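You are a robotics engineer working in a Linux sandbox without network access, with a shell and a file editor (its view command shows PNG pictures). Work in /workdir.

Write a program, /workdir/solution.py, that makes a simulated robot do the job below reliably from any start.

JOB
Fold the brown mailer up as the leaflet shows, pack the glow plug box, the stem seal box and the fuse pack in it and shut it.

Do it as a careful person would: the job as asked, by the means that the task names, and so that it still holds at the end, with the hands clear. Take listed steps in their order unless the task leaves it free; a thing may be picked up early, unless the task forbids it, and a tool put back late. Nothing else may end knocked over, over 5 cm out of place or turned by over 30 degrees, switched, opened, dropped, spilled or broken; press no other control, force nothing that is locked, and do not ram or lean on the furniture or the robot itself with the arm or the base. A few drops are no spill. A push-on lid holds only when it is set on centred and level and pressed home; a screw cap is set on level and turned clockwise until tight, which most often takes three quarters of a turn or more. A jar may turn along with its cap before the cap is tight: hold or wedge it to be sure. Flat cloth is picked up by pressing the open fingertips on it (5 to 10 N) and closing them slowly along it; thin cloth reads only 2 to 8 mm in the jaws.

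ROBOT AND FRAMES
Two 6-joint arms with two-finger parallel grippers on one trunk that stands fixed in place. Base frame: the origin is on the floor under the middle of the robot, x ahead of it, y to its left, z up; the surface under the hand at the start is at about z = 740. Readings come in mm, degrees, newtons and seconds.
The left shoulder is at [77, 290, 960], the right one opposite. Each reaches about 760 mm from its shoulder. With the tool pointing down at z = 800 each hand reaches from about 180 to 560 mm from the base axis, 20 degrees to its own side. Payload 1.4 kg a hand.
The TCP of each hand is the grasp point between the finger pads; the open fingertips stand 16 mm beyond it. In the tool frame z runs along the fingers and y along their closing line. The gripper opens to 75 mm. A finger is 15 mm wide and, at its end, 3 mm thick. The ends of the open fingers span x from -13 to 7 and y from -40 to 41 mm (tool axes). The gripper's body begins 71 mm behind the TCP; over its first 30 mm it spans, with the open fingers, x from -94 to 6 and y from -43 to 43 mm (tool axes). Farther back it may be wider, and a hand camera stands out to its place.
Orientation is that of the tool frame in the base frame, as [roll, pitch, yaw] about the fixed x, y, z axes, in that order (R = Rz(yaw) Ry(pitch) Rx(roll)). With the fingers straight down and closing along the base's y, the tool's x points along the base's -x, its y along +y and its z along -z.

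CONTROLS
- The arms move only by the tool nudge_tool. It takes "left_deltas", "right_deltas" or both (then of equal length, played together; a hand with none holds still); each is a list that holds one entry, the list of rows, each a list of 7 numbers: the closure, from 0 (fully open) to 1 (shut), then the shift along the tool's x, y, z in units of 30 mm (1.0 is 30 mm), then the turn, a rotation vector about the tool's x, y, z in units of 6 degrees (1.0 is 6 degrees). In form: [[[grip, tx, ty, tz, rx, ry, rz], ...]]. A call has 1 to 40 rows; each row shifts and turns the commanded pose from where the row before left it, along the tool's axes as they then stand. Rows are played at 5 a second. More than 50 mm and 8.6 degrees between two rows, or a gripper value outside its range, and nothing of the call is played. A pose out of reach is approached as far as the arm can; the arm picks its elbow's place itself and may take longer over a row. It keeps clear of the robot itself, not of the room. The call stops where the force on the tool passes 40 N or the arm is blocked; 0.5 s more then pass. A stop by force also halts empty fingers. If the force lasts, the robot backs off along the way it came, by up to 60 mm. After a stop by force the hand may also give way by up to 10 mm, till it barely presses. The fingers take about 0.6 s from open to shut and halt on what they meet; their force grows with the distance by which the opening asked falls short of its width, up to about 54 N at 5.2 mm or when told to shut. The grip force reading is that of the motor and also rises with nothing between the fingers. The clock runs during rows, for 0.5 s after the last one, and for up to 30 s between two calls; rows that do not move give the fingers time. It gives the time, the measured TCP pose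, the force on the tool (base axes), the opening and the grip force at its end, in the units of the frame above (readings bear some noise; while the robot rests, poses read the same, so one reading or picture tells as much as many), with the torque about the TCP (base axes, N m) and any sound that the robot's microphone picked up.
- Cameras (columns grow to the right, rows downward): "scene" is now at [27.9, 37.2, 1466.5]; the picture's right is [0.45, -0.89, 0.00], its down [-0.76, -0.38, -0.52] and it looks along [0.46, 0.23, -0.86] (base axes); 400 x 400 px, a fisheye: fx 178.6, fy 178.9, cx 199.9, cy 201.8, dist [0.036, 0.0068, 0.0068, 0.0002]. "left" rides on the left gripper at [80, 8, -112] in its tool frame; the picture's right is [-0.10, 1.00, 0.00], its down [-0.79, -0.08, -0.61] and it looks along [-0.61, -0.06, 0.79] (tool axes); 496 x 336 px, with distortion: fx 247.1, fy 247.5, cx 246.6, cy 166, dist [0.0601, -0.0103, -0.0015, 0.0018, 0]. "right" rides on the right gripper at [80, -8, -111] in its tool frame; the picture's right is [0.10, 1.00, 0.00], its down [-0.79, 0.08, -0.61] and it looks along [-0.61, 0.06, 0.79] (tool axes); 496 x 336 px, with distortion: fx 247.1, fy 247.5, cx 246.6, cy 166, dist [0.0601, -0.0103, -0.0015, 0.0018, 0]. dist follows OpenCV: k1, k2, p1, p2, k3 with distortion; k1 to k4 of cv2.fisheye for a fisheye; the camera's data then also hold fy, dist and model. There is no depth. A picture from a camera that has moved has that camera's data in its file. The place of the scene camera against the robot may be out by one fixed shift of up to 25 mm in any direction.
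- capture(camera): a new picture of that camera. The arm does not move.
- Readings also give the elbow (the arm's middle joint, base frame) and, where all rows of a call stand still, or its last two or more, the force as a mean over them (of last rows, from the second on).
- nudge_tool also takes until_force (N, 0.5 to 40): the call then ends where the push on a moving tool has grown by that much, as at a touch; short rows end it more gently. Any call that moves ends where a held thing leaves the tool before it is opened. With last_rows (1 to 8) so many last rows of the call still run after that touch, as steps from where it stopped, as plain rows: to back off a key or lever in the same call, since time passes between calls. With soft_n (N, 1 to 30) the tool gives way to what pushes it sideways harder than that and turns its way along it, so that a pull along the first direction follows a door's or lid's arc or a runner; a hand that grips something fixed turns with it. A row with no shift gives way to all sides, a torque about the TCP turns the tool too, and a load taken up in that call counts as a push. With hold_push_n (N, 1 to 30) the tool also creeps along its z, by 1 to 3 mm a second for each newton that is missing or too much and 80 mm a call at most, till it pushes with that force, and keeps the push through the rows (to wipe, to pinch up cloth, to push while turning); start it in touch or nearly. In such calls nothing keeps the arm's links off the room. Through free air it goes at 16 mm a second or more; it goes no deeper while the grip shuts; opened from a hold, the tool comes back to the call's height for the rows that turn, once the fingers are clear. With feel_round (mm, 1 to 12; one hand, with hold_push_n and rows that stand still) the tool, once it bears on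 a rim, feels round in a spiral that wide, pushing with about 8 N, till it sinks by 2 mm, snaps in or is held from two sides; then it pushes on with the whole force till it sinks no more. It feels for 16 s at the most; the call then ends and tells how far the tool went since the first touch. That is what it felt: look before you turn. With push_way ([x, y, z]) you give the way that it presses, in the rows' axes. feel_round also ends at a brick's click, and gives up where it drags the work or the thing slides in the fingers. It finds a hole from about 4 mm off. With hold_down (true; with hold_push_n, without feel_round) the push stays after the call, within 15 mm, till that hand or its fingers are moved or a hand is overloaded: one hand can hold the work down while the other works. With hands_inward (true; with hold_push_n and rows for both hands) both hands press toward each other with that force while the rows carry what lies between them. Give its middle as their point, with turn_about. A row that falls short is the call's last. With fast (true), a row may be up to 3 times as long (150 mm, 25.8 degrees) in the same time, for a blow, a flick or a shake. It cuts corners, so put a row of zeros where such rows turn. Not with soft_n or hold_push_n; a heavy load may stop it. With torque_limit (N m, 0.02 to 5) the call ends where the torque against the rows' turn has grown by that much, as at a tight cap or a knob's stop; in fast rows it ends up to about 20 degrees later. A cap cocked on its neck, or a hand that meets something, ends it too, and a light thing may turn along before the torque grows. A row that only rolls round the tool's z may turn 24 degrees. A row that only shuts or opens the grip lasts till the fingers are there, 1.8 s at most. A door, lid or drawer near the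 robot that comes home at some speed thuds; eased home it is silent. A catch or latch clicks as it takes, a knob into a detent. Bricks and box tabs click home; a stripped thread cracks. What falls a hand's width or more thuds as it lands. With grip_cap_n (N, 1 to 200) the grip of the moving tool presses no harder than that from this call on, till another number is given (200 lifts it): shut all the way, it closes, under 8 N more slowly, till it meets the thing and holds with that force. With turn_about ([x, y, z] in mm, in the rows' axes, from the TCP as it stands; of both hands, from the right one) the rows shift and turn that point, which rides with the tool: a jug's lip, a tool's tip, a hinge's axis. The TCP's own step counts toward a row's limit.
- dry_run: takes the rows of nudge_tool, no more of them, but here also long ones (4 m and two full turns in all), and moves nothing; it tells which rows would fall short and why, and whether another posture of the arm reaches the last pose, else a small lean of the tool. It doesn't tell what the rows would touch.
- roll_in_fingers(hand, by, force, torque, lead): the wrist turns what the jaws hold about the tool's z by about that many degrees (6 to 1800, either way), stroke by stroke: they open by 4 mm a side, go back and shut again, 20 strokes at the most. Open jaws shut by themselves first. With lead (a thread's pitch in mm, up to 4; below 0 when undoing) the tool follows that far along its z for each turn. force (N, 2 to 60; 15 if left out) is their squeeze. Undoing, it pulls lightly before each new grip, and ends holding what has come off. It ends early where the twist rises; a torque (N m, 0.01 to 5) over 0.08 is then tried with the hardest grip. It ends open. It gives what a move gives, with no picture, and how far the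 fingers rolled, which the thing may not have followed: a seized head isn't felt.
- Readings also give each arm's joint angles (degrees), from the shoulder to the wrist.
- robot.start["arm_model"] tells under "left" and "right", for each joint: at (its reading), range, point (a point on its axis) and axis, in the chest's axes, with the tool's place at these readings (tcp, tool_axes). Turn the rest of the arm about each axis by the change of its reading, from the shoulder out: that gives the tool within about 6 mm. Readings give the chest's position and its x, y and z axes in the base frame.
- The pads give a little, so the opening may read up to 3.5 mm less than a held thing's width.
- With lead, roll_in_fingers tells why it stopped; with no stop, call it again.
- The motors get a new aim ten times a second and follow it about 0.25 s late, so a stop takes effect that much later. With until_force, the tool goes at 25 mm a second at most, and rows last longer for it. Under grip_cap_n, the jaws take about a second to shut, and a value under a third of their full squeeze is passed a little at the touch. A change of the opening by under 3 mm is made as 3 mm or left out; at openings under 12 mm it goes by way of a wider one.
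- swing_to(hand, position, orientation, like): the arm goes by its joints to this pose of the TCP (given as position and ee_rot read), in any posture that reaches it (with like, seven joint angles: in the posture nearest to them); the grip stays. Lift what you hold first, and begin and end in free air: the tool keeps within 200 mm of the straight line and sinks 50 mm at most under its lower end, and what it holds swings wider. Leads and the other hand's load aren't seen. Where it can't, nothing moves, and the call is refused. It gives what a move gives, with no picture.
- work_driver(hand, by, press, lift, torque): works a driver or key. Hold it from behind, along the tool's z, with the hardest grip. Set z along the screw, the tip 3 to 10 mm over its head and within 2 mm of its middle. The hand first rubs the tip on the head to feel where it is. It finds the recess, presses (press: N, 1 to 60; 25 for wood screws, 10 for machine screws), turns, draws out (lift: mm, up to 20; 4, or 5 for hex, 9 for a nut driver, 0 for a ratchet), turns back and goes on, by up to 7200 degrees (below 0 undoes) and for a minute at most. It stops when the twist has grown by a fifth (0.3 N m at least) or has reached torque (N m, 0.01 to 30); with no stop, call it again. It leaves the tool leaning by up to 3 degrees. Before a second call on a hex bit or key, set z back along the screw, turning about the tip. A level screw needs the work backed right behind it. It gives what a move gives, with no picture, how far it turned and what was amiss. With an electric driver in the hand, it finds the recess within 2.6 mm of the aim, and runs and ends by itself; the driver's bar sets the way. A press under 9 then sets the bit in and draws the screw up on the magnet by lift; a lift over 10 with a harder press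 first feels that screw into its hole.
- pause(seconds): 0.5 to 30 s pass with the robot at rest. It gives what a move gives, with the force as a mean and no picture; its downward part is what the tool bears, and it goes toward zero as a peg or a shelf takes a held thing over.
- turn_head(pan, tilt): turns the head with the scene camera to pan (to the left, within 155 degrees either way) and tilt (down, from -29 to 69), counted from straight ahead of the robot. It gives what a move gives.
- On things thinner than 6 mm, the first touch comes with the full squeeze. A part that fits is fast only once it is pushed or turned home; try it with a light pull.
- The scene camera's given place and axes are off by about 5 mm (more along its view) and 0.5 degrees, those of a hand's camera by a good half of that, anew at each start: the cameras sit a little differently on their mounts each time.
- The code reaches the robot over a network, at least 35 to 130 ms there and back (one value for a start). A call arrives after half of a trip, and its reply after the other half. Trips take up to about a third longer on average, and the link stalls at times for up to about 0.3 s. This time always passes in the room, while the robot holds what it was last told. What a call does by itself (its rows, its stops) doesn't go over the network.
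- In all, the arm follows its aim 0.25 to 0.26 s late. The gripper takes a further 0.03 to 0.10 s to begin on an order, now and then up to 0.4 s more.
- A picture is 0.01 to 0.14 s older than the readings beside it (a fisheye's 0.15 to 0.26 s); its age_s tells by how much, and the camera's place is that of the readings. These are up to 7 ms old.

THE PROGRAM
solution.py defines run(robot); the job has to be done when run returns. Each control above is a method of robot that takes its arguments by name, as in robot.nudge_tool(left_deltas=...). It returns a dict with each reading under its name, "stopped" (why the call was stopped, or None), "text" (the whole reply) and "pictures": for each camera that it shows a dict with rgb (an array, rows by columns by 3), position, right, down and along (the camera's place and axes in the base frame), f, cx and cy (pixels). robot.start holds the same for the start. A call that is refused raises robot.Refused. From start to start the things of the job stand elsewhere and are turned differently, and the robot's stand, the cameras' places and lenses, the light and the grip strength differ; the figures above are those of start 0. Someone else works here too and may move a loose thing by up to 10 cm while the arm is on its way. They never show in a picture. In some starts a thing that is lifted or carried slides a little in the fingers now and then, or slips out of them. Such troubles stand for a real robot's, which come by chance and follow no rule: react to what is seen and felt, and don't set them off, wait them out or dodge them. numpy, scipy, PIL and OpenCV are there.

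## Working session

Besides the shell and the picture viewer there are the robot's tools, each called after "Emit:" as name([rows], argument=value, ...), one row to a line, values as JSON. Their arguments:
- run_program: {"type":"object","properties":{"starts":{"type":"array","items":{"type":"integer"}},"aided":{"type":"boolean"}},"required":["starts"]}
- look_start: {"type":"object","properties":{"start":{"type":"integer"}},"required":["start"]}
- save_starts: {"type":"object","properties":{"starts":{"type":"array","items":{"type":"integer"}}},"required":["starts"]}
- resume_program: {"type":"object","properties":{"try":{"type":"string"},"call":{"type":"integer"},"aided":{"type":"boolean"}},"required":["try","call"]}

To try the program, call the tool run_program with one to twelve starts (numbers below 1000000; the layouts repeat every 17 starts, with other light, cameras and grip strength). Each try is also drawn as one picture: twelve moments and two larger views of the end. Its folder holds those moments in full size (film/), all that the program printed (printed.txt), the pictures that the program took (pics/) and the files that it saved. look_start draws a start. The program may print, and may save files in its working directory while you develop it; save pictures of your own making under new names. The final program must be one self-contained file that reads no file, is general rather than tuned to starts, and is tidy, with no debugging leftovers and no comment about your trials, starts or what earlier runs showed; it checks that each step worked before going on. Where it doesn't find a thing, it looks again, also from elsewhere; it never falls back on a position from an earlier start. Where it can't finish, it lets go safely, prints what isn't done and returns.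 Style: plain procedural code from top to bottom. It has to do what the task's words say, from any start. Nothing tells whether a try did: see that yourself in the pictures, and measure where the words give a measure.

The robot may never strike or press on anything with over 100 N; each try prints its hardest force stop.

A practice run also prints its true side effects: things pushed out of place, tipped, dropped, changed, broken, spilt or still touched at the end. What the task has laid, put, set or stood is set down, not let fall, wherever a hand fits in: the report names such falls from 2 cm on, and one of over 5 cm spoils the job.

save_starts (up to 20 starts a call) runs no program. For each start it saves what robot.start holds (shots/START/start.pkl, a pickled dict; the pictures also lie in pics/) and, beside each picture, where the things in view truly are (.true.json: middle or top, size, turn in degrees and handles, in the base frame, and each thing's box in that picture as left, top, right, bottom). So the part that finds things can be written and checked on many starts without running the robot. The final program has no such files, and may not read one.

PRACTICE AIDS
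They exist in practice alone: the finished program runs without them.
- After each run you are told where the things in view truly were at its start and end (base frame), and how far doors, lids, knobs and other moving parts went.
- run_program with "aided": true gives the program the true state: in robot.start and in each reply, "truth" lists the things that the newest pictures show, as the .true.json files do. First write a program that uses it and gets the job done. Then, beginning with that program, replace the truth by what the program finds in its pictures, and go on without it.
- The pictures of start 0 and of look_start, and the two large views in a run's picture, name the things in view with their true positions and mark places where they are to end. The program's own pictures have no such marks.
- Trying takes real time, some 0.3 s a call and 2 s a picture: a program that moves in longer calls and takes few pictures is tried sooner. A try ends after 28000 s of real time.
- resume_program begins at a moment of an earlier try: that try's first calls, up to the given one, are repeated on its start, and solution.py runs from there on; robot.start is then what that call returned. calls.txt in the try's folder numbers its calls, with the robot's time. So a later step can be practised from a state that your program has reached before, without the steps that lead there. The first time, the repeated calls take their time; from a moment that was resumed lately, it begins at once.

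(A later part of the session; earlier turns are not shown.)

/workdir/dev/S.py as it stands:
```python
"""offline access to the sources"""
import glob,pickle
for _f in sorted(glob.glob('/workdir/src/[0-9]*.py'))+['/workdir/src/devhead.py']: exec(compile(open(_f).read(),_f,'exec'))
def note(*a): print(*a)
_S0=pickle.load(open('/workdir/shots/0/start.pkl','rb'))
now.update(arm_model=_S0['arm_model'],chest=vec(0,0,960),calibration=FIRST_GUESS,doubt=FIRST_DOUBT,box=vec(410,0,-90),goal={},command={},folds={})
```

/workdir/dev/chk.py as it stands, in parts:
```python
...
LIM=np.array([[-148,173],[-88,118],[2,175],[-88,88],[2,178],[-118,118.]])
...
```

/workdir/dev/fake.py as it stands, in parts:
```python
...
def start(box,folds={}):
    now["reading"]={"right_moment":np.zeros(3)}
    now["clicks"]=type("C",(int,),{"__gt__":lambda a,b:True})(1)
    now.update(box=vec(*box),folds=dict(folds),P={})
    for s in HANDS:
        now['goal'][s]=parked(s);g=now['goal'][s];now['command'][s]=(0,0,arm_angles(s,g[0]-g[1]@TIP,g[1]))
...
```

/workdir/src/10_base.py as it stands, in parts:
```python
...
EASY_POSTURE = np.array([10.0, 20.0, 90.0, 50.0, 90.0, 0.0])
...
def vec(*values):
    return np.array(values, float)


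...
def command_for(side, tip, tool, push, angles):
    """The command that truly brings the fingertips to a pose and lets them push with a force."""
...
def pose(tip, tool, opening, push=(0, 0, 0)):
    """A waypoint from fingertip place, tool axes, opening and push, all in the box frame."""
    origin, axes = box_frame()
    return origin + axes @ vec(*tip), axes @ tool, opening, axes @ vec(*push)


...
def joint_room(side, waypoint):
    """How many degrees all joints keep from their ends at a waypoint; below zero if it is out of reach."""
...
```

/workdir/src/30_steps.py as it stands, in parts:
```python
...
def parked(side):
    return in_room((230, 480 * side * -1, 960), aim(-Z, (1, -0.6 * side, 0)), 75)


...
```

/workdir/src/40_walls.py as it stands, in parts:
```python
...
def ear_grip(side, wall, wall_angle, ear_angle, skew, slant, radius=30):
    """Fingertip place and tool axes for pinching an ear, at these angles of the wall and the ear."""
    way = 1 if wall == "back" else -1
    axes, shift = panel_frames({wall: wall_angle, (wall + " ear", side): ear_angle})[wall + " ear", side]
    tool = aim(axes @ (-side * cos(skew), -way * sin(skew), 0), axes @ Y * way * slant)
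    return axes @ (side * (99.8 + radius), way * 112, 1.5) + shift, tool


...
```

```bash
cd /workdir && for d in runs/074_*; do echo "$d $(grep -c 'MARK shut' $d/log.txt)"; grep -E 'RETRY|!!' $d/log.txt | grep -v "LEFT" | cut -c1-200; done; echo; awk '/MARK placed/{f=1} f' runs/074_start136011/log.txt | cut -c1-200 | head -70
```

```text
runs/074_start102009 1
RETRY place [425.3  12.5 -93.7]
RETRY place [425.4  14.3 -93.2]
runs/074_start119010 1
RETRY pack
runs/074_start136011 0
389 hand_over_ l[-348.  -25.  169.] e[-134. -100.   79.] F[-2.  3.  0.] o40  Rbe=26 !! left hand out of reach, approached as far as the arm can: row 7 (row 7: joint 4 at its end (1 is at the shoulder)
390 move r[131.  58.  54.] e[-3. -6. -0.] F[ 0.  1. -2.] o2 l[-338.  -17.  165.] e[-124.  -92.   75.] F[-1.  1. -1.] o40  box(385,22,-98) !! left hand out of reach, approached as far as the arm can: r
391 move r[131.  64.  56.] e[-2. -0.  1.] F[ 2. -2.  2.] o2 l[-329.   -9.  160.] e[-115.  -84.   69.] F[-3.  5.  0.] o40  box(389,17,-96) B=77 Rbe=28 !! left hand out of reach, approached as far as th
392 move r[132.  65.  56.] e[-2.  1.  1.] F[ 1. -1.  0.] o2 l[-320.   -0.  154.] e[-106.  -75.   63.] F[-2.  5. -0.] o40  box(389,16,-96) Rbe=29 !! left hand out of reach, approached as far as the arm
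393 move r[133.  65.  56.] e[-1.  1.  1.] F[ 1. -3.  2.] o2 l[-313.    4.  150.] e[-99. -70.  60.] F[-4.  4.  1.] o40  B=78 !! left hand out of reach, approached as far as the arm can: row 1 (row 1: j
394 move r[134.  66.  56.] e[0. 1. 1.] F[ 2. -0. -1.] o2 l[-306.   10.  146.] e[-92. -64.  56.] F[-2.  4.  0.] o40   !! left hand out of reach, approached as far as the arm can: row 1 (row 1: joint 4 
395 move r[133.  66.  56.] e[-0.  1.  2.] F[ 1. -1.  2.] o2 l[-298.   15.  143.] e[-84. -60.  53.] F[-3.  5. -0.] o40  box(390,15,-96) !! left hand out of reach, approached as far as the arm can: row 
396 move r[134.  67.  57.] e[0. 3. 2.] F[1. 0. 1.] o2 l[-294.   20.  139.] e[-80. -54.  49.] F[-2.  5. -0.] o40  box(390,15,-96 z2 t1) !! left hand out of reach, approached as far as the arm can: row 
397 move r[134.  66.  57.] e[-0.  2.  2.] F[ 1. -0. -2.] o2 l[-287.   24.  135.] e[-73. -51.  45.] F[-1.  4.  0.] o40  box(390,14,-96 z2 t1) !! left hand out of reach, approached as far as the arm can
398 move r[134.  65.  56.] e[0. 0. 1.] F[ 1. -2. -1.] o2 l[-278.   29.  131.] e[-64. -45.  41.] F[-3.  5. -0.] o40  box(389,14,-96) Lo=1 !! left hand out of reach, approached as far as the arm can: ro
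398 move r[133.  65.  56.] e[-1.  1.  1.] F[-1.  2. -3.] o2 l[-274.   33.  127.] e[-60. -42.  37.] F[-2.  5. -1.] o40  box(390,14,-95) Lo=0 !! left hand out of reach, approached as far as the arm can:
399 move r[133.  67.  55.] e[-1.  2.  1.] F[-1.  2. -4.] o2 l[-267.   38.  122.] e[-53. -37.  32.] F[ 0.  2. -0.] o40  box(391,14,-95) Rbe=30 !! left hand out of reach, approached as far as the arm ca
400 move r[133.  67.  56.] e[-1.  2.  1.] F[-0. -0. -2.] o2 l[-258.   43.  117.] e[-44. -31.  27.] F[-3.  6. -0.] o40   !! left hand out of reach, approached as far as the arm can: row 1 (row 1: joint
!!! GAVE UP a hand cannot reach far enough
404 let_go_saf l[-260.   42.  117.] e[ 37. -10. -58.] F[ 3. -6.  0.] o60   !! left hand out of reach, approached as far as the arm can: row 1 (row 1: joint 4 at its end (1 is at the shoulder); short b
405 move r[133.  67.  55.] e[ 0. -0. -0.] F[ 0. -1. -1.] o2 l[-260.   43.  119.] e[ 36.  -9. -56.] F[ 2. -4.  2.] o60   !! left hand out of reach, approached as far as the arm can: row 1 (row 1: joint
406 move r[133.  67.  55.] e[ 0. -0. -0.] F[ 0. -1. -1.] o2 l[-262.   44.  120.] e[ 35.  -8. -55.] F[-0. -0.  3.] o60  box(391,13,-95) !! left hand out of reach, approached as far as the arm can: row 
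407 move r[133.  67.  55.] e[ 0. -0. -0.] F[-0. -0. -1.] o2 l[-261.   42.  123.] e[ 35. -10. -52.] F[ 3. -5.  0.] o60   !! left hand out of reach, approached as far as the arm can: row 1 (row 1: joint
408 move r[133.  67.  55.] e[ 0. -0. -1.] F[-0.  0. -4.] o2 l[-263.   42.  124.] e[ 34. -10. -51.] F[ 2. -4.  1.] o60   !! left hand out of reach, approached as far as the arm can: row 1 (row 1: joint
409 move r[133.  67.  55.] e[ 1. -0. -1.] F[ 1. -1. -3.] o2 l[-263.   42.  126.] e[ 33. -10. -49.] F[ 2. -6.  0.] o60  box(390,13,-95) !! left hand out of reach, approached as far as the arm can: row 
410 move r[133.  67.  54.] e[ 1. -0. -1.] F[-1.  0. -4.] o2 l[-264.   42.  127.] e[ 32. -10. -48.] F[ 2. -5.  1.] o60   !! left hand out of reach, approached as far as the arm can: row 1 (row 1: joint
411 move r[134.  67.  55.] e[ 1.  0. -1.] F[-1.  2. -3.] o2 l[-264.   42.  127.] e[ 33. -10. -48.] F[ 2. -3.  1.] o60  box(391,13,-95) !! left hand out of reach, approached as far as the arm can: row 
411 move r[133.  67.  55.] e[ 0.  0. -1.] F[-0.  2. -4.] o2 l[-264.   42.  129.] e[ 32. -10. -46.] F[ 3. -5.  1.] o60   !! left hand out of reach, approached as far as the arm can: row 1 (row 1: joint
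412 move r[133.  67.  55.] e[ 0.  0. -1.] F[ 0. -1. -1.] o2 l[-264.   41.  129.] e[ 32. -11. -46.] F[ 2. -6.  1.] o60   !! left hand out of reach, approached as far as the arm can: row 1 (row 1: joint
413 move r[133.  67.  55.] e[ 0.  0. -1.] F[ 0. -1. -1.] o2 l[-266.   41.  129.] e[ 31. -10. -46.] F[ 1. -2.  2.] o60   !! left hand out of reach, approached as far as the arm can: row 1 (row 1: joint
414 move r[133.  67.  55.] e[-0. -0. -0.] F[ 0. -2.  0.] o2 l[-266.   42.  130.] e[ 30. -10. -45.] F[ 1. -2.  2.] o60   !! left hand out of reach, approached as far as the arm can: row 1 (row 1: joint
415 move r[134.  67.  56.] e[1. 0. 0.] F[ 1. -1.  1.] o2 l[-266.   42.  131.] e[ 30. -10. -44.] F[ 0. -5.  1.] o60   !! left hand out of reach, approached as far as the arm can: row 1 (row 1: joint 4 
runs/074_start153012 1
runs/074_start170003 1
runs/074_start187010 1
runs/074_start204012 1
runs/074_start221004 1
RETRY pack
runs/074_start238005 1
runs/074_start51000 1
runs/074_start68003 1
runs/074_start85007 1

=== MARK placed t 347.2 (364,-2,-104) own [ 364.   -2. -104.]
352 peel_ear r[153.  98.  47.] e[ 3.  1. -0.] F[-1.  2. -2.] o30 l[-10. 109.  48.] e[-0. 12.  3.] F[ 1.  4. -1.] o0  
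353 peel_ear r[152.  99.   9.] e[2. 2. 1.] F[-1. -0. -2.] o30 l[-11.  98.  12.] e[-1.  1.  4.] F[-0.  1. -2.] o0  
355 peel_ear r[152.  99.   3.] e[2. 2. 1.] F[ 1.  1. -1.] o30 l[-12.  94.   1.] e[-2. -3. -2.] F[  3.   5. -17.] o0  
361 peel_ear r[137.  99.   2.] e[-6.  2.  1.] F[-10.   1.  -6.] o31  
edge [157.   97.   -2.2] [151.2  99.5  -1.3]
365 peel_ear r[120. 100.  41.] e[ 2.  3. -1.] F[-11.  -1.  -6.] o31  Rbe=44
367 peel_ear r[154.  97.  51.] e[ 1.  0. -2.] F[ 2. -3.  2.] o30  Rbe=19
370 pinch_lift r[150. 112.  32.] e[ 4.  0. -1.] F[-1.  2. -1.] o56  
372 pinch_lift r[124. 112.  29.] e[ 4.  0. -1.] F[-1.  4. -2.] o56  
373 pinch_lift r[124. 113.  24.] e[3. 1. 1.] F[-0.  2. -1.] o12  Rbe=39
375 pinch_lift r[122. 114.  25.] e[1. 2. 2.] F[-0.  1. -3.] o2  Rbe=45
387 swing_wall r[119.  48.  54.] e[-4. -6. -0.] F[-1.  0. -3.] o2  box(384,22,-99) B=74 Rbe=25
measured [384.9  20.9 -97.9] {'back': 75, 'back ear+': 37}
389 hand_over_ l[-348.  -25.  169.] e[-134. -100.   79.] F[-2.  3.  0.] o40  Rbe=26 !! left hand out of reach, approached as far as the arm can: row 7 (row 7: joint 4 at its end (1 is at the shoulder)
390 move r[131.  58.  54.] e[-3. -6. -0.] F[ 0.  1. -2.] o2 l[-338.  -17.  165.] e[-124.  -92.   75.] F[-1.  1. -1.] o40  box(385,22,-98) !! left hand out of reach, approached as far as the arm can: r
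391 move r[131.  64.  56.] e[-2. -0.  1.] F[ 2. -2.  2.] o2 l[-329.   -9.  160.] e[-115.  -84.   69.] F[-3.  5.  0.] o40  box(389,17,-96) B=77 Rbe=28 !! left hand out of reach, approached as far as th
392 move r[132.  65.  56.] e[-2.  1.  1.] F[ 1. -1.  0.] o2 l[-320.   -0.  154.] e[-106.  -75.   63.] F[-2.  5. -0.] o40  box(389,16,-96) Rbe=29 !! left hand out of reach, approached as far as the arm
393 move r[133.  65.  56.] e[-1.  1.  1.] F[ 1. -3.  2.] o2 l[-313.    4.  150.] e[-99. -70.  60.] F[-4.  4.  1.] o40  B=78 !! left hand out of reach, approached as far as the arm can: row 1 (row 1: j
394 move r[134.  66.  56.] e[0. 1. 1.] F[ 2. -0. -1.] o2 l[-306.   10.  146.] e[-92. -64.  56.] F[-2.  4.  0.] o40   !! left hand out of reach, approached as far as the arm can: row 1 (row 1: joint 4 
395 move r[133.  66.  56.] e[-0.  1.  2.] F[ 1. -1.  2.] o2 l[-298.   15.  143.] e[-84. -60.  53.] F[-3.  5. -0.] o40  box(390,15,-96) !! left hand out of reach, approached as far as the arm can: row 
396 move r[134.  67.  57.] e[0. 3. 2.] F[1. 0. 1.] o2 l[-294.   20.  139.] e[-80. -54.  49.] F[-2.  5. -0.] o40  box(390,15,-96 z2 t1) !! left hand out of reach, approached as far as the arm can: row 
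397 move r[134.  66.  57.] e[-0.  2.  2.] F[ 1. -0. -2.] o2 l[-287.   24.  135.] e[-73. -51.  45.] F[-1.  4.  0.] o40  box(390,14,-96 z2 t1) !! left hand out of reach, approached as far as the arm can
398 move r[134.  65.  56.] e[0. 0. 1.] F[ 1. -2. -1.] o2 l[-278.   29.  131.] e[-64. -45.  41.] F[-3.  5. -0.] o40  box(389,14,-96) Lo=1 !! left hand out of reach, approached as far as the arm can: ro
398 move r[133.  65.  56.] e[-1.  1.  1.] F[-1.  2. -3.] o2 l[-274.   33.  127.] e[-60. -42.  37.] F[-2.  5. -1.] o40  box(390,14,-95) Lo=0 !! left hand out of reach, approached as far as the arm can:
399 move r[133.  67.  55.] e[-1.  2.  1.] F[-1.  2. -4.] o2 l[-267.   38.  122.] e[-53. -37.  32.] F[ 0.  2. -0.] o40  box(391,14,-95) Rbe=30 !! left hand out of reach, approached as far as the arm ca
400 move r[133.  67.  56.] e[-1.  2.  1.] F[-0. -0. -2.] o2 l[-258.   43.  117.] e[-44. -31.  27.] F[-3.  6. -0.] o40   !! left hand out of reach, approached as far as the arm can: row 1 (row 1: joint
!!! GAVE UP a hand cannot reach far enough
=== MARK gave up t 401.8 (391,14,-95) B=78 Rbe=30 own [385.  21. -98.]
403 let_go_saf l[-258.   43.  116.] e[ 0. -1. -1.] F[ 1. -2. -1.] o60  
404 let_go_saf l[-260.   42.  117.] e[ 37. -10. -58.] F[ 3. -6.  0.] o60   !! left hand out of reach, approached as far as the arm can: row 1 (row 1: joint 4 at its end (1 is at the shoulder); short b
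405 move r[133.  67.  55.] e[ 0. -0. -0.] F[ 0. -1. -1.] o2 l[-260.   43.  119.] e[ 36.  -9. -56.] F[ 2. -4.  2.] o60   !! left hand out of reach, approached as far as the arm can: row 1 (row 1: joint
406 move r[133.  67.  55.] e[ 0. -0. -0.] F[ 0. -1. -1.] o2 l[-262.   44.  120.] e[ 35.  -8. -55.] F[-0. -0.  3.] o60  box(391,13,-95) !! left hand out of reach, approached as far as the arm can: row 
407 move r[133.  67.  55.] e[ 0. -0. -0.] F[-0. -0. -1.] o2 l[-261.   42.  123.] e[ 35. -10. -52.] F[ 3. -5.  0.] o60   !! left hand out of reach, approached as far as the arm can: row 1 (row 1: joint
408 move r[133.  67.  55.] e[ 0. -0. -1.] F[-0.  0. -4.] o2 l[-263.   42.  124.] e[ 34. -10. -51.] F[ 2. -4.  1.] o60   !! left hand out of reach, approached as far as the arm can: row 1 (row 1: joint
409 move r[133.  67.  55.] e[ 1. -0. -1.] F[ 1. -1. -3.] o2 l[-263.   42.  126.] e[ 33. -10. -49.] F[ 2. -6.  0.] o60  box(390,13,-95) !! left hand out of reach, approached as far as the arm can: row 
410 move r[133.  67.  54.] e[ 1. -0. -1.] F[-1.  0. -4.] o2 l[-264.   42.  127.] e[ 32. -10. -48.] F[ 2. -5.  1.] o60   !! left hand out of reach, approached as far as the arm can: row 1 (row 1: joint
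411 move r[134.  67.  55.] e[ 1.  0. -1.] F[-1.  2. -3.] o2 l[-264.   42.  127.] e[ 33. -10. -48.] F[ 2. -3.  1.] o60  box(391,13,-95) !! left hand out of reach, approached as far as the arm can: row 
411 move r[133.  67.  55.] e[ 0.  0. -1.] F[-0.  2. -4.] o2 l[-264.   42.  129.] e[ 32. -10. -46.] F[ 3. -5.  1.] o60   !! left hand out of reach, approached as far as the arm can: row 1 (row 1: joint
412 move r[133.  67.  55.] e[ 0.  0. -1.] F[ 0. -1. -1.] o2 l[-264.   41.  129.] e[ 32. -11. -46.] F[ 2. -6.  1.] o60   !! left hand out of reach, approached as far as the arm can: row 1 (row 1: joint
413 move r[133.  67.  55.] e[ 0.  0. -1.] F[ 0. -1. -1.] o2 l[-266.   41.  129.] e[ 31. -10. -46.] F[ 1. -2.  2.] o60   !! left hand out of reach, approached as far as the arm can: row 1 (row 1: joint
414 move r[133.  67.  55.] e[-0. -0. -0.] F[ 0. -2.  0.] o2 l[-266.   42.  130.] e[ 30. -10. -45.] F[ 1. -2.  2.] o60   !! left hand out of reach, approached as far as the arm can: row 1 (row 1: joint
415 move r[134.  67.  56.] e[1. 0. 0.] F[ 1. -1.  1.] o2 l[-266.   42.  131.] e[ 30. -10. -44.] F[ 0. -5.  1.] o60   !! left hand out of reach, approached as far as the arm can: row 1 (row 1: joint 4 
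417 let_go_saf r[138.  66.  50.] e[ 4. -1. -5.] F[ 1. -1.  2.] o22  box(363,25,-102) B=36 Rbe=23
419 let_go_saf r[195.  44.  84.] e[ 5.  0. -5.] F[ 0. -2.  2.] o22  
```

```bash
cd /workdir && for d in runs/07[0124]_*; do awk -v d=${d#runs/} '/MARK placed/{p=$6} /swing_wall r/&&!s{s=$0; getline; m=$0} END{print d, p, s, "|", m}' $d/log.txt | sed -E 's/[0-9]+ swing_wall r\[[^]]*\]//; s/F\[[^]]*\] o2//; s/ +/ /g; s/measured//' | cut -c1-150; done
```

```text
070_start1751 (367,2,-102) e[-5. -6. 1.] box(379,17,-96 z1 t1) B=73 F=1 Rbe=29 |  [379.2 17.5 -95.1] {'back': 74, 'back ear+': 37} 225 of 281
070_start1752 (358,9,-103) e[-3. -6. -2.] box(377,14,-92 z2 t2) B=73 F=2 Rbe=33 |  [377.7 14.3 -92. ] {'back': 74, 'back ear+': 37} 232 of 259
070_start1754 (359,-5,-101) e[-2. -6. 0.] box(376,11,-93 z2 t1) B=74 F=1 Rbe=32 |  [376.8 11.3 -92.9] {'back': 75, 'back ear+': 37} 209 of 258
070_start1755 (362,-5,-100) e[-6. -6. -0.] box(380,17,-96 z1 t1) B=74 Rbe=29 |  [380.7 17.5 -95.5] {'back': 74, 'back ear+': 37} 226 of 266
070_start1756 (359,-10,-101) e[-4. -6. -1.] box(381,15,-94 z1 t1) B=74 F=1 Rbe=31 |  [380.5 15.8 -93.7] {'back': 75, 'back ear+': 38} 209 of 261
070_start1759 (361,7,-103) e[-3. -8. -1.] box(373,13,-94 z1 t1) B=74 F=1 Rbe=31 |  [373.5 14.9 -93.5] {'back': 75, 'back ear+': 37} 227 of 300
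070_start1761 (358,-8,-101) e[-1. -8. -1.] box(377,12,-93 z1 t1) B=74 F=1 Rbe=31 |  [377.9 12.8 -93.1] {'back': 74, 'back ear+': 38} 184 of 225
070_start1766 (360,4,-101) e[-4. -6. -2.] box(375,11,-92 z2 t1) B=74 F=1 Rbe=33 |  [375.1 10.9 -92.2] {'back': 75, 'back ear+': 38} 200 of 272
071_start1751 (366,2,-102) e[-4. -6. 2.] box(380,18,-96) B=74 Rbe=28 |  [380.3 17.9 -95.5] {'back': 74, 'back ear+': 37} 225 of 295
071_start1753 (362,2,-101) e[-3. -8. -2.] box(378,15,-96 z1 t1) B=73 F=1 Rbe=29 |  [378.1 13.3 -95.2] {'back': 74, 'back ear+': 37} 218 of 296
071_start1754 (358,-5,-101) e[-2. -7. -0.] box(376,9,-93 z3 t2) B=73 F=2 Rbe=32 |  [376.9 9.9 -92.9] {'back': 75, 'back ear+': 37} 206 of 247
071_start1755 (361,-4,-101) e[-5. -7. -1.] box(379,15,-96 z1 t1) B=74 Rbe=28 |  [380.5 14.8 -95.7] {'back': 74, 'back ear+': 38} 225 of 263
071_start1757 (360,-9,-101) e[ -3. -10. -1.] box(377,13,-96 z1 t1) B=74 F=1 Rbe=29 |  [377.9 13.3 -95.8] {'back': 76, 'back ear+': 37} 219 of 324
071_start1758 (360,7,-103) e[-3. -8. 1.] box(374,13,-93 z2 t1) B=73 F=1 Rbe=32 |  [373.6 13.1 -92.7] {'back': 74, 'back ear+': 37} 204 of 260
071_start1761 (357,-7,-102) e[ 1. -8. -0.] box(377,12,-93 z2 t2) B=74 F=2 Rbe=32 |  [378.5 12. -92.6] {'back': 74, 'back ear+': 37} 182 of 213
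071_start1766 (359,4,-102) e[-4. -7. -2.] box(374,13,-93 z1 t1) B=75 F=1 Rbe=32 |  [374.7 12.2 -92.9] {'back': 76, 'back ear+': 37} 208 of 285
072_start1751 (367,2,-102) e[-5. -8. -0.] box(376,17,-95 z1 t1) B=73 F=1 Rbe=29 |  [376.9 16.8 -94.8] {'back': 74, 'back ear+': 38} 228 of 280
072_start1754 (359,-5,-101) e[-3. -8. -1.] box(372,10,-92 z3 t2) B=73 F=2 Rbe=33 |  [373. 10.8 -91.8] {'back': 75, 'back ear+': 38} 205 of 247
072_start1758 (359,6,-104) e[-2. -7. 0.] box(375,12,-92 z2 t1) B=73 F=2 Rbe=32 |  [374.7 11.6 -92. ] {'back': 74, 'back ear+': 38} 203 of 258
072_start1760 (362,-4,-100) e[-5. -6. 0.] box(374,13,-92 z2 t2) B=73 F=2 Rbe=32 |  [374.1 12.8 -92.3] {'back': 74, 'back ear+': 37} 230 of 275
072_start1761 (358,-9,-101) e[ 0. -7. -0.] box(378,11,-93 z2 t2) B=73 F=2 Rbe=32 |  [379. 10.7 -92.7] {'back': 74, 'back ear+': 37} 182 of 220
072_start1762 (362,-1,-105) e[-4. -6. 0.] box(380,18,-96 z1 t1) B=74 F=1 Rbe=29 |  [381.9 17.7 -95.6] {'back': 76, 'back ear+': 37} 196 of 228
072_start1763 (362,6,-102) e[-4. -6. 1.] box(378,14,-93 z2 t1) B=73 F=1 Rbe=32 |  [377.3 13.8 -92.3] {'back': 75, 'back ear+': 38} 195 of 241
072_start1764 (359,-13,-104) e[-4. -8. 0.] box(378,13,-94 z2 t1) B=74 F=1 Lbe=1 Lw=1 lid=-1 Rbe=31 |  [377.7 14.9 -93.6] {'back': 74, 'back ear+': 37}
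074_start102009 (360,-3,-100) e[-4. -8. -1.] box(374,13,-93 z2 t1) B=73 F=1 Rbe=32 |  [375.2 13.8 -92.9] {'back': 74, 'back ear+': 37}
074_start119010 (358,-8,-102) e[-3. -8. -1.] box(376,12,-93 z2 t1) B=74 F=1 Rbe=32 |  [377.4 12.4 -93. ] {'back': 75, 'back ear+': 38}
074_start136011 (364,-2,-104) e[-4. -6. -0.] box(384,22,-99) B=74 Rbe=25 |  [384.9 20.9 -97.9] {'back': 75, 'back ear+': 37}
074_start153012 (363,7,-102) e[-3. -7. -1.] box(377,13,-93 z2 t2) B=73 F=2 Rbe=32 |  [375.4 12.6 -92.3] {'back': 74, 'back ear+': 38}
074_start170003 (359,-9,-102) e[-4. -7. -1.] box(380,16,-95 z2 t1) B=73 F=1 Rbe=30 |  [380.3 15.5 -94.6] {'back': 74, 'back ear+': 37}
074_start187010 (358,-6,-102) e[-5. -6. -2.] box(377,15,-95) B=74 Rbe=29 |  [376.1 16.7 -94.3] {'back': 75, 'back ear+': 37}
074_start204012 (360,7,-104) e[-4. -7. -1.] box(378,16,-94 z1 t1) B=74 Rbe=30 |  [377.2 16. -93.9] {'back': 75, 'back ear+': 38}
074_start221004 (363,-3,-101) e[-5. -6. 0.] box(379,14,-95 z2 t1) B=74 Rbe=29 |  [378.8 14.9 -94.8] {'back': 75, 'back ear+': 37}
074_start238005 (358,-4,-101) e[-7. -5. 0.] box(386,22,-97) B=74 Rbe=27 |  [385.9 21.2 -97. ] {'back': 75, 'back ear+': 37}
074_start51000 (366,2,-102) e[-4. -7. 0.] box(376,15,-95 z2 t1) B=74 F=1 Rbe=30 |  [376.6 15. -94.4] {'back': 75, 'back ear+': 37}
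074_start68003 (358,-5,-101) e[-3. -7. 1.] box(377,13,-94 z2 t2) B=73 F=2 Rbe=31 |  [377.7 14.2 -93.2] {'back': 75, 'back ear+': 37}
074_start85007 (360,7,-104) e[-3. -8. -1.] box(373,12,-93 z2 t1) B=74 F=1 Rbe=32 |  [372.8 12.7 -92.6] {'back': 75, 'back ear+': 37}
```

```bash
cd /workdir && for s in 119010 221004; do echo == $s; grep -B9 -A7 "RETRY pack" runs/074_start$s/log.txt | cut -c1-170; done; echo == 102009; grep -A12 "RETRY place" runs/074_start102009/log.txt | cut -c1-150 | head -34
```

```text
== 119010
carton fuse pack [ 540.8 -459.4   -1.2] 0.91 0.97 [544.0, -463.0, 748.0] -1.0
1072 pick_up r[457. 151.  15.] e[-2. -1.  0.] F[ 1.  4. -2.] o75  
1085 pick_up r[459. 154.   2.] e[ 0.  2. -1.] F[-2. -3.  1.] o56  
1091 pick_up r[459. 153.   2.] e[ 0.  1. -1.] F[-1. -1. -0.] o0  
1092 pick_up r[459. 153.  13.] e[-0.  1. -4.] F[ 0. -1.  3.] o0  
held 0.0 0.07504679165685957
1093 pick_up r[458. 151.   4.] e[-1. -2.  1.] F[-0.  0. -2.] o0  
1095 pick_up r[458. 152.   4.] e[-0. -0.  1.] F[ 2.  3. -2.] o75  
1096 pick_up r[459. 156.  70.] e[ 1.  4. -2.] F[-1.  1.  2.] o75  
RETRY pack
measured [421.7   8.6 -93.7] {}
1104 pick_up r[386. 130.  76.] e[ 0. -0.  0.] F[ 1. -1. -2.] o75  
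carton fuse pack [ 555.  -381.2    1. ] 0.91 0.97 [559.0, -384.0, 748.0] 2.0
1106 pick_up r[379. 161.  17.] e[-1. -1.  2.] F[-0.  1. -2.] o75  
1121 pick_up r[381. 163.   1.] e[ 1.  0. -1.] F[-0.  1.  1.] o55  
1124 pick_up r[380. 164.   2.] e[ 0.  2. -1.] F[-0. -0. -1.] o45  
1125 pick_up r[380. 163.  13.] e[-0.  1. -3.] F[-0. -1.  2.] o45  
== 221004
carton glow plug box [556.8 367.3 344.2] 0.8 0.98 [556.0, 367.0, 748.0] -16.0
1127 pick_up l[-373.  111.   21.] e[-2. -1.  6.] F[ 0. -1. -2.] o75  
1142 pick_up l[-372.  112.    1.] e[-1. -1. -1.] F[0. 2. 1.] o52  
1147 pick_up l[-372.  112.    1.] e[-1. -1. -1.] F[ 0. -0.  1.] o0  
1148 pick_up l[-371.  111.   14.] e[-1. -2. -2.] F[-1. -0.  2.] o0  
held 0.0 -0.28482777929059466
1149 pick_up l[-371.  110.    6.] e[-0. -2.  4.] F[-0.  3. -2.] o0  
1151 pick_up l[-371.  111.    4.] e[-0. -2.  2.] F[ 0. -1. -1.] o75  
1153 pick_up l[-373.  117.   72.] e[-2.  4. -1.] F[ 0. -0.  2.] o75  
RETRY pack
measured [421.4   4.8 -94.1] {}
1161 pick_up l[-289.   61.   84.] e[-1. -2.  2.] F[-0. -0. -1.] o75  
carton glow plug box [517.9 283.1 338.2] 0.78 0.99 [518.0, 283.0, 748.0] -22.0
1163 pick_up l[-283.   79.   17.] e[ 0. -2.  2.] F[ 1.  1. -2.] o75  
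1177 pick_up l[-283.   79.    0.] e[ 0. -2. -1.] F[-1. -2.  2.] o52  
1180 pick_up l[-284.   80.    1.] e[-0. -0. -1.] F[ 1. -5.  0.] o42  
1181 pick_up l[-284.   78.   12.] e[-1. -2. -4.] F[ 0. -0.  4.] o42  
== 102009
RETRY place [425.3  12.5 -93.7]
measured [425.5  14.  -94.1] {}
measured [423.5  12.5 -94.3] {}
1184 hold_front r[ 59. -64.  55.] e[ 1. -1.  1.] F[-0. -0. -1.] o50  
1186 hold_front r[ 60. -64.  54.] e[ 2. -1.  0.] F[-2.  1. -3.] o2  box(423,11,-94 z1 t1) B=90
1187 hold_front r[ 55. -56.  55.] e[-3.  5.  1.] F[ 3. -2. -4.] o2  box(422,12,-94 z2 t1) F=89
measured [422.2   9.5 -93.3] {'back': 90}
1189 release_fr r[ 61. -68.  53.] e[ 1.  2. -1.] F[-2.  2. -0.] o46  box(422,12,-94)
1190 release_fr r[ 79. -66.  96.] e[ 0.  3. -4.] F[ 1. -0.  2.] o46  
measured [424.7  13.2 -93.2] {}
1202 pick_up l[-376.  101.   81.] e[-0. -2. -2.] F[ 1. -5. -0.] o75  
carton glow plug box [563.9 385.6   3.2] 0.83 0.96 [562.0, 383.0, 748.0] 3.0
1205 pick_up l[-381.  121.   18.] e[-1. -2.  3.] F[-1.  5. -2.] o75  
--
RETRY place [425.4  14.3 -93.2]
measured [425.1  14.6 -93.2] {}
measured [423.1  12.8 -93.9] {}
1286 hold_front r[ 59. -63.  54.] e[ 1. -0. -0.] F[ 0.  0. -1.] o50  
1288 hold_front r[ 60. -64.  53.] e[ 2. -1. -1.] F[-2.  3. -1.] o2  box(423,12,-94)
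1289 hold_front r[ 55. -56.  53.] e[-3.  5. -1.] F[ 3. -2. -1.] o2  box(422,11,-94)
measured [422.3   9.7 -93.2] {'back': 89}
1291 release_fr r[ 61. -67.  52.] e[ 1.  2. -2.] F[-0.  1. -0.] o46  
1293 release_fr r[ 79. -67.  98.] e[-0.  2. -3.] F[0. 0. 3.] o46  
measured [425.  12. -93.] {}
measured [425.   12.5 -93. ] {}
measured [422.9  12.  -93.7] {'lid': 0}
1320 pinch_edge r[ 77.  60. 156.] e[-0.  0.  2.] F[-0.  0. -2.] o66  
```

```bash
cd /workdir
cd dev && cat > tpre.py <<'E'
import fake,S
from fake import *
def mg(side,g):
    q=command_for(side,g[0],g[1],np.zeros(3),EASY_POSTURE)[2];m=np.minimum(q-LIM[:,0],LIM[:,1]-q);return f"{m.min():3.0f}j{m.argmin()}"
print('parked',mg(-1,parked(-1)))
BY=[(0,0,0),(-55,0,0),(-90,0,40),(-90,0,10),(-70,0,15),(-70,0,0),(-70,-20,10),(-70,20,10)]
print(BY)
for skew in (52,45,58):
  print('skew',skew)
  for box in [(373,11,-92),(377,14,-94),(385,21,-98),(390,25,-101)]:
    start(box,{'back':75})
    tip,tool=ear_grip(-1,'back',75,0,skew,-1,24)
    print(box,*[mg(-1,pose(tip+vec(*b),tool,40)) for b in BY])
print('right hand at the end of the first swing')
for box in [(370,0,-87),(365,-5,-85),(362,-8,-83),(360,-10,-80)]:
    start(box,{'back':75});print(box,mg(1,pose(*ear_grip(1,'back',78,38,21,1),0)),joint_room(1,pose(*ear_grip(1,'back',78,38,21,1),0)).round())
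E
python3 tpre.py
```

```text
parked  13j3
[(0, 0, 0), (-55, 0, 0), (-90, 0, 40), (-90, 0, 10), (-70, 0, 15), (-70, 0, 0), (-70, -20, 10), (-70, 20, 10)]
skew 52
(373, 11, -92)  27j5  24j3  14j3  18j3  20j3  22j3  24j3  17j3
(377, 14, -94)  27j3  20j3   9j3  13j3  16j3  18j3  20j3  12j3
(385, 21, -98)  17j3   9j3  -2j3   2j3   5j3   7j3  11j3  -1j3
(390, 25, -101)  10j3   0j3 -24j3 -11j3  -5j3  -3j3   3j3 -13j3
skew 45
(373, 11, -92)  29j5  24j3  13j3  17j3  20j3  22j3  24j3  16j3
(377, 14, -94)  28j3  19j3   8j3  12j3  15j3  16j3  19j3  11j3
(385, 21, -98)  17j3   8j3  -4j3  -1j3   3j3   5j3   9j3  -4j3
(390, 25, -101)   9j3  -3j3 -23j3 -20j3  -9j3  -7j3  -0j3 -10j3
skew 58
(373, 11, -92)  25j5  24j3  14j3  19j3  20j3  22j3  24j3  17j3
(377, 14, -94)  25j3  20j3  10j3  14j3  16j3  18j3  21j3  12j3
(385, 21, -98)  17j3  10j3  -1j3   4j3   6j3   8j3  12j3   0j3
(390, 25, -101)  10j3   2j3 -24j3  -7j3  -3j3  -1j3   5j3  -8j3
right hand at the end of the first swing
(370, 0, -87)  35j2 35.0
(365, -5, -85)  36j2 36.0
(362, -8, -83)  38j2 38.0
(360, -10, -80)  39j4 39.0
```

```bash
cd /workdir && ls && diff -r src bak/src_073 && echo same && cat src/40_walls.py
```

```text
bak
dev
pics
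runs
shots
solution.py
src
start0
tmp
same


# ---------------------------------------------------------------- front and back wall

FRONT_AT_REST = 74


def finger(point, toward, tool, opening, push=(0, 0, 0)):
    """A waypoint that puts one finger's tip at a point: the finger that lies toward a direction."""
    across = tool[:, 1] * np.sign(tool[:, 1] @ toward)
    return pose(point - across * opening / 2, tool, opening, push)


def leaning(side, lean, slant=Y):
    """Tool axes for fingers that point down and by so many degrees inward from their own side."""
    return aim((-side * sin(lean), 0, -cos(lean)), slant)


def backed_off(side, distance, opening=None):
    """The hand's last waypoint, drawn back along the fingers."""
    tip, tool, last_opening, _ = now["goal"][side]
    return tip - distance * tool[:, 2], tool, last_opening if opening is None else opening, np.zeros(3)


def peel_ear(side, y, lean):
    """Lift a flat ear by friction on its edge while the other hand holds the blank."""
    out, length, opening, tool = side * X, 57, 30, leaning(side, lean)
    edge, spot, holder = vec(side * 157, y, 0), vec(-side * 10, y, 0), leaning(-side, 20)
    move({side: finger(edge + 8 * out + 45 * Z, out, tool, opening), -side: pose(spot + 45 * Z, holder, 0)})
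    move({side: finger(edge + 8 * out + 5 * Z, out, tool, opening), -side: pose(spot + 8 * Z, holder, 0)},
         step=15, rest=1)
    move({side: finger(edge + 8 * out, out, tool, opening), -side: pose(spot + 3 * Z, holder, 0, 3 * out - 17 * Z)},
         step=3, rest=1)
    bear_down(side, 9, 12)
    outer_finger = np.sign(tool[:, 1] @ out) * opening / 2 * Y
    edge[2] = tip_of(side, outer_finger)[2]
    move({side: [finger(edge + 8 * out, out, tool, opening, -3 * Z),
                 finger(edge, out, tool, opening, -10 * out - 3.5 * Z)]}, step=2, rest=1)
    note("edge", edge, tip_of(side, outer_finger))  #dev
    hinge = vec(tip_of(side, outer_finger)[0], y, edge[2]) - length * out
    sweep = [hinge + length * (out * cos(angle) + Z * sin(angle)) for angle in range(0, 49, 4)]
    move({side: [finger(point, out, tool, opening, -10 * out) for point in sweep]}, step=4, rest=2)
    move({side: [finger(sweep[-1] + 4 * out + 4 * Z, out, tool, opening),
                 finger(sweep[-1] + 35 * out + 10 * Z, out, tool, opening)]}, step=8)


def ear_grip(side, wall, wall_angle, ear_angle, skew, slant, radius=30):
    """Fingertip place and tool axes for pinching an ear, at these angles of the wall and the ear."""
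    way = 1 if wall == "back" else -1
    axes, shift = panel_frames({wall: wall_angle, (wall + " ear", side): ear_angle})[wall + " ear", side]
    tool = aim(axes @ (-side * cos(skew), -way * sin(skew), 0), axes @ Y * way * slant)
    return axes @ (side * (99.8 + radius), way * 112, 1.5) + shift, tool


def pinch_lifted_ear(side, wall, skew, slant):
    """Slide one finger under an ear that stands ajar and pinch it."""
    out, opening = side * X, 56
    tip, tool = ear_grip(side, wall, 0, 45, skew, slant)
    steep = ear_grip(side, wall, 0, 45, 21, slant)[1]
    under = tool[:, 1] * np.sign(tool[:, 1] @ out)
    move({side: [finger(vec(side * x, tip[1], z), out, steep, opening) for x, z in [(195, 35), (178, 15), (166, 13)]]},
         step=12, turn=6, rest=1)
    low = 9 + np.clip(lag_of(side)[2], -4, 4)
    move({side: [finger(vec(side * x, tip[1], low), out, steep, opening) for x in (162, 140)]}, step=6)
    move({side: [finger(tip + 6 * under, out, steep, 30), finger(tip + 3 * under, out, steep, 12),
                 pose(tip, tool, 12)]}, step=5, turn=5)
    set_jaws(side, 0, 4)
    return has_card(side)


def swing_wall(side, wall, stations, skew, slant, radius=30):
    """Turn a wall by its pinched ear. Each station gives the wall's angle, the ear's and the mailer's place."""
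    path = []
    for a, b in zip(stations, stations[1:]):
        for wall_angle, ear_angle, *place in np.linspace(a, b, 5)[1:]:
            now["box"] = vec(*place)
            path.append(pose(*ear_grip(side, wall, wall_angle, ear_angle, skew, slant, radius), 0))
    move({side: path}, step=12, turn=4, rest=2)
    now["folds"].update({wall: wall_angle - 6, (wall + " ear", side): ear_angle})
    if not has_card(side):
        raise GiveUp(f"the {wall} wall slipped out of the fingers")


def withdraw(side, by):
    """Move a hand clear of the mailer, then to its parking place."""
    move({side: shifted(side, by)}, step=20)
    travel({side: parked(side)})


def let_go(side):
    move({side: backed_off(side, 0, 36)}, rest=3)
    move({side: shifted(side, (side * 60, 0, 10))}, step=20)
    withdraw(side, (side * 40, -30, 50))


def take_flat_ear(wall, place, skew, slant):
    """Slide the mailer to a place, peel a wall's right ear off the table and pinch it."""
    for lean in (10, 13, 8, 11, 15):
        slide_mailer([place])
        peel_ear(1, 97 if wall == "back" else -97, lean)
        if pinch_lifted_ear(1, wall, skew, slant):
            withdraw(-1, (-45, 0, 70))
            return
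        note("RETRY peel")  #dev
        set_jaws(1, 30)
        withdraw(1, (50, 0, 40))
        withdraw(-1, (-45, 0, 70))
        locate({})
    raise GiveUp(f"the {wall} wall could not be lifted")


def hand_over_back_wall():
    """Take the half raised back wall by its left ear too, and let go of the right one."""
    for _ in range(3):
        measure([take_view(0)], {"back": 10, ("back ear", 1): 10})
        tip, tool = ear_grip(-1, "back", now["folds"]["back"], 0, 52, -1, 24)
        travel({-1: pose(tip + vec(-90, 0, 40), tool, 40)})
        measure([take_view(0), take_view(-1)], {"back": 5, ("back ear", 1): 5}, (5, 5, 2), (12, 8, 5, 4, 3))
        tip, tool = ear_grip(-1, "back", now["folds"]["back"], 0, 52, -1, 24)
        move({-1: [pose(tip - 55 * X, tool, 40), pose(tip, tool, 40)]}, step=12, rest=1)
        set_jaws(-1, 0, 4)
        if has_card(-1):
            set_jaws(1, 36)
            move({1: backed_off(1, 60)}, step=20)
            travel({1: parked(1)})
            return
        note("RETRY handover")  #dev
        let_go(-1)
    raise GiveUp("the back wall could not be handed over")


def fold_back_wall():
    """Raise the back wall and hold it overbent for a while, so that it stays nearly upright."""
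    take_flat_ear("back", WORKPLACE, 21, 1)
    first, middle, last = now["box"].copy(), vec(370, 0, -87), vec(400, 0, -86)
    swing_wall(1, "back", [(0, 45, *first), (40, 42, *(first + middle) / 2), (78, 38, *middle)], 21, 1)
    hand_over_back_wall()
    first = now["box"].copy()
    swing_wall(-1, "back", [(now["folds"]["back"], 0, *first), (105, 0, *(first + last) / 2), (136, 0, *last)],
               52, -1, 24)
    wait(20)
    swing_wall(-1, "back", [(136, 0, *last), (105, 0, *last), (82, 0, *last)], 52, -1, 24)
    let_go(-1)
    locate({"back": 10, ("back ear", 1): 15})
    if now["folds"]["back"] < 50:
        raise GiveUp("the back wall does not stay up")


def fold_front_wall():
    """Raise the front wall in the same way."""
    take_flat_ear("front", vec(470, 0, -79), 39, -1)
    first, last = now["box"].copy(), vec(370, 0, -90)
    swing_wall(1, "front", [(0, 45, *first), (30, 36, *first), (65, 14, *(first + last) / 2), (100, 0, *last),
                            (131, -6, *last)], 39, -1)
    wait(20)
    swing_wall(1, "front", [(131, -6, *last), (105, 0, *last), (80, 3, *last)], 39, -1)
    let_go(1)
    now["folds"]["front"] = FRONT_AT_REST
    if sticks_out(locate({"back": 5}), {"front": 25}) > 0.6:
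        raise GiveUp("the front wall does not stay up")
```

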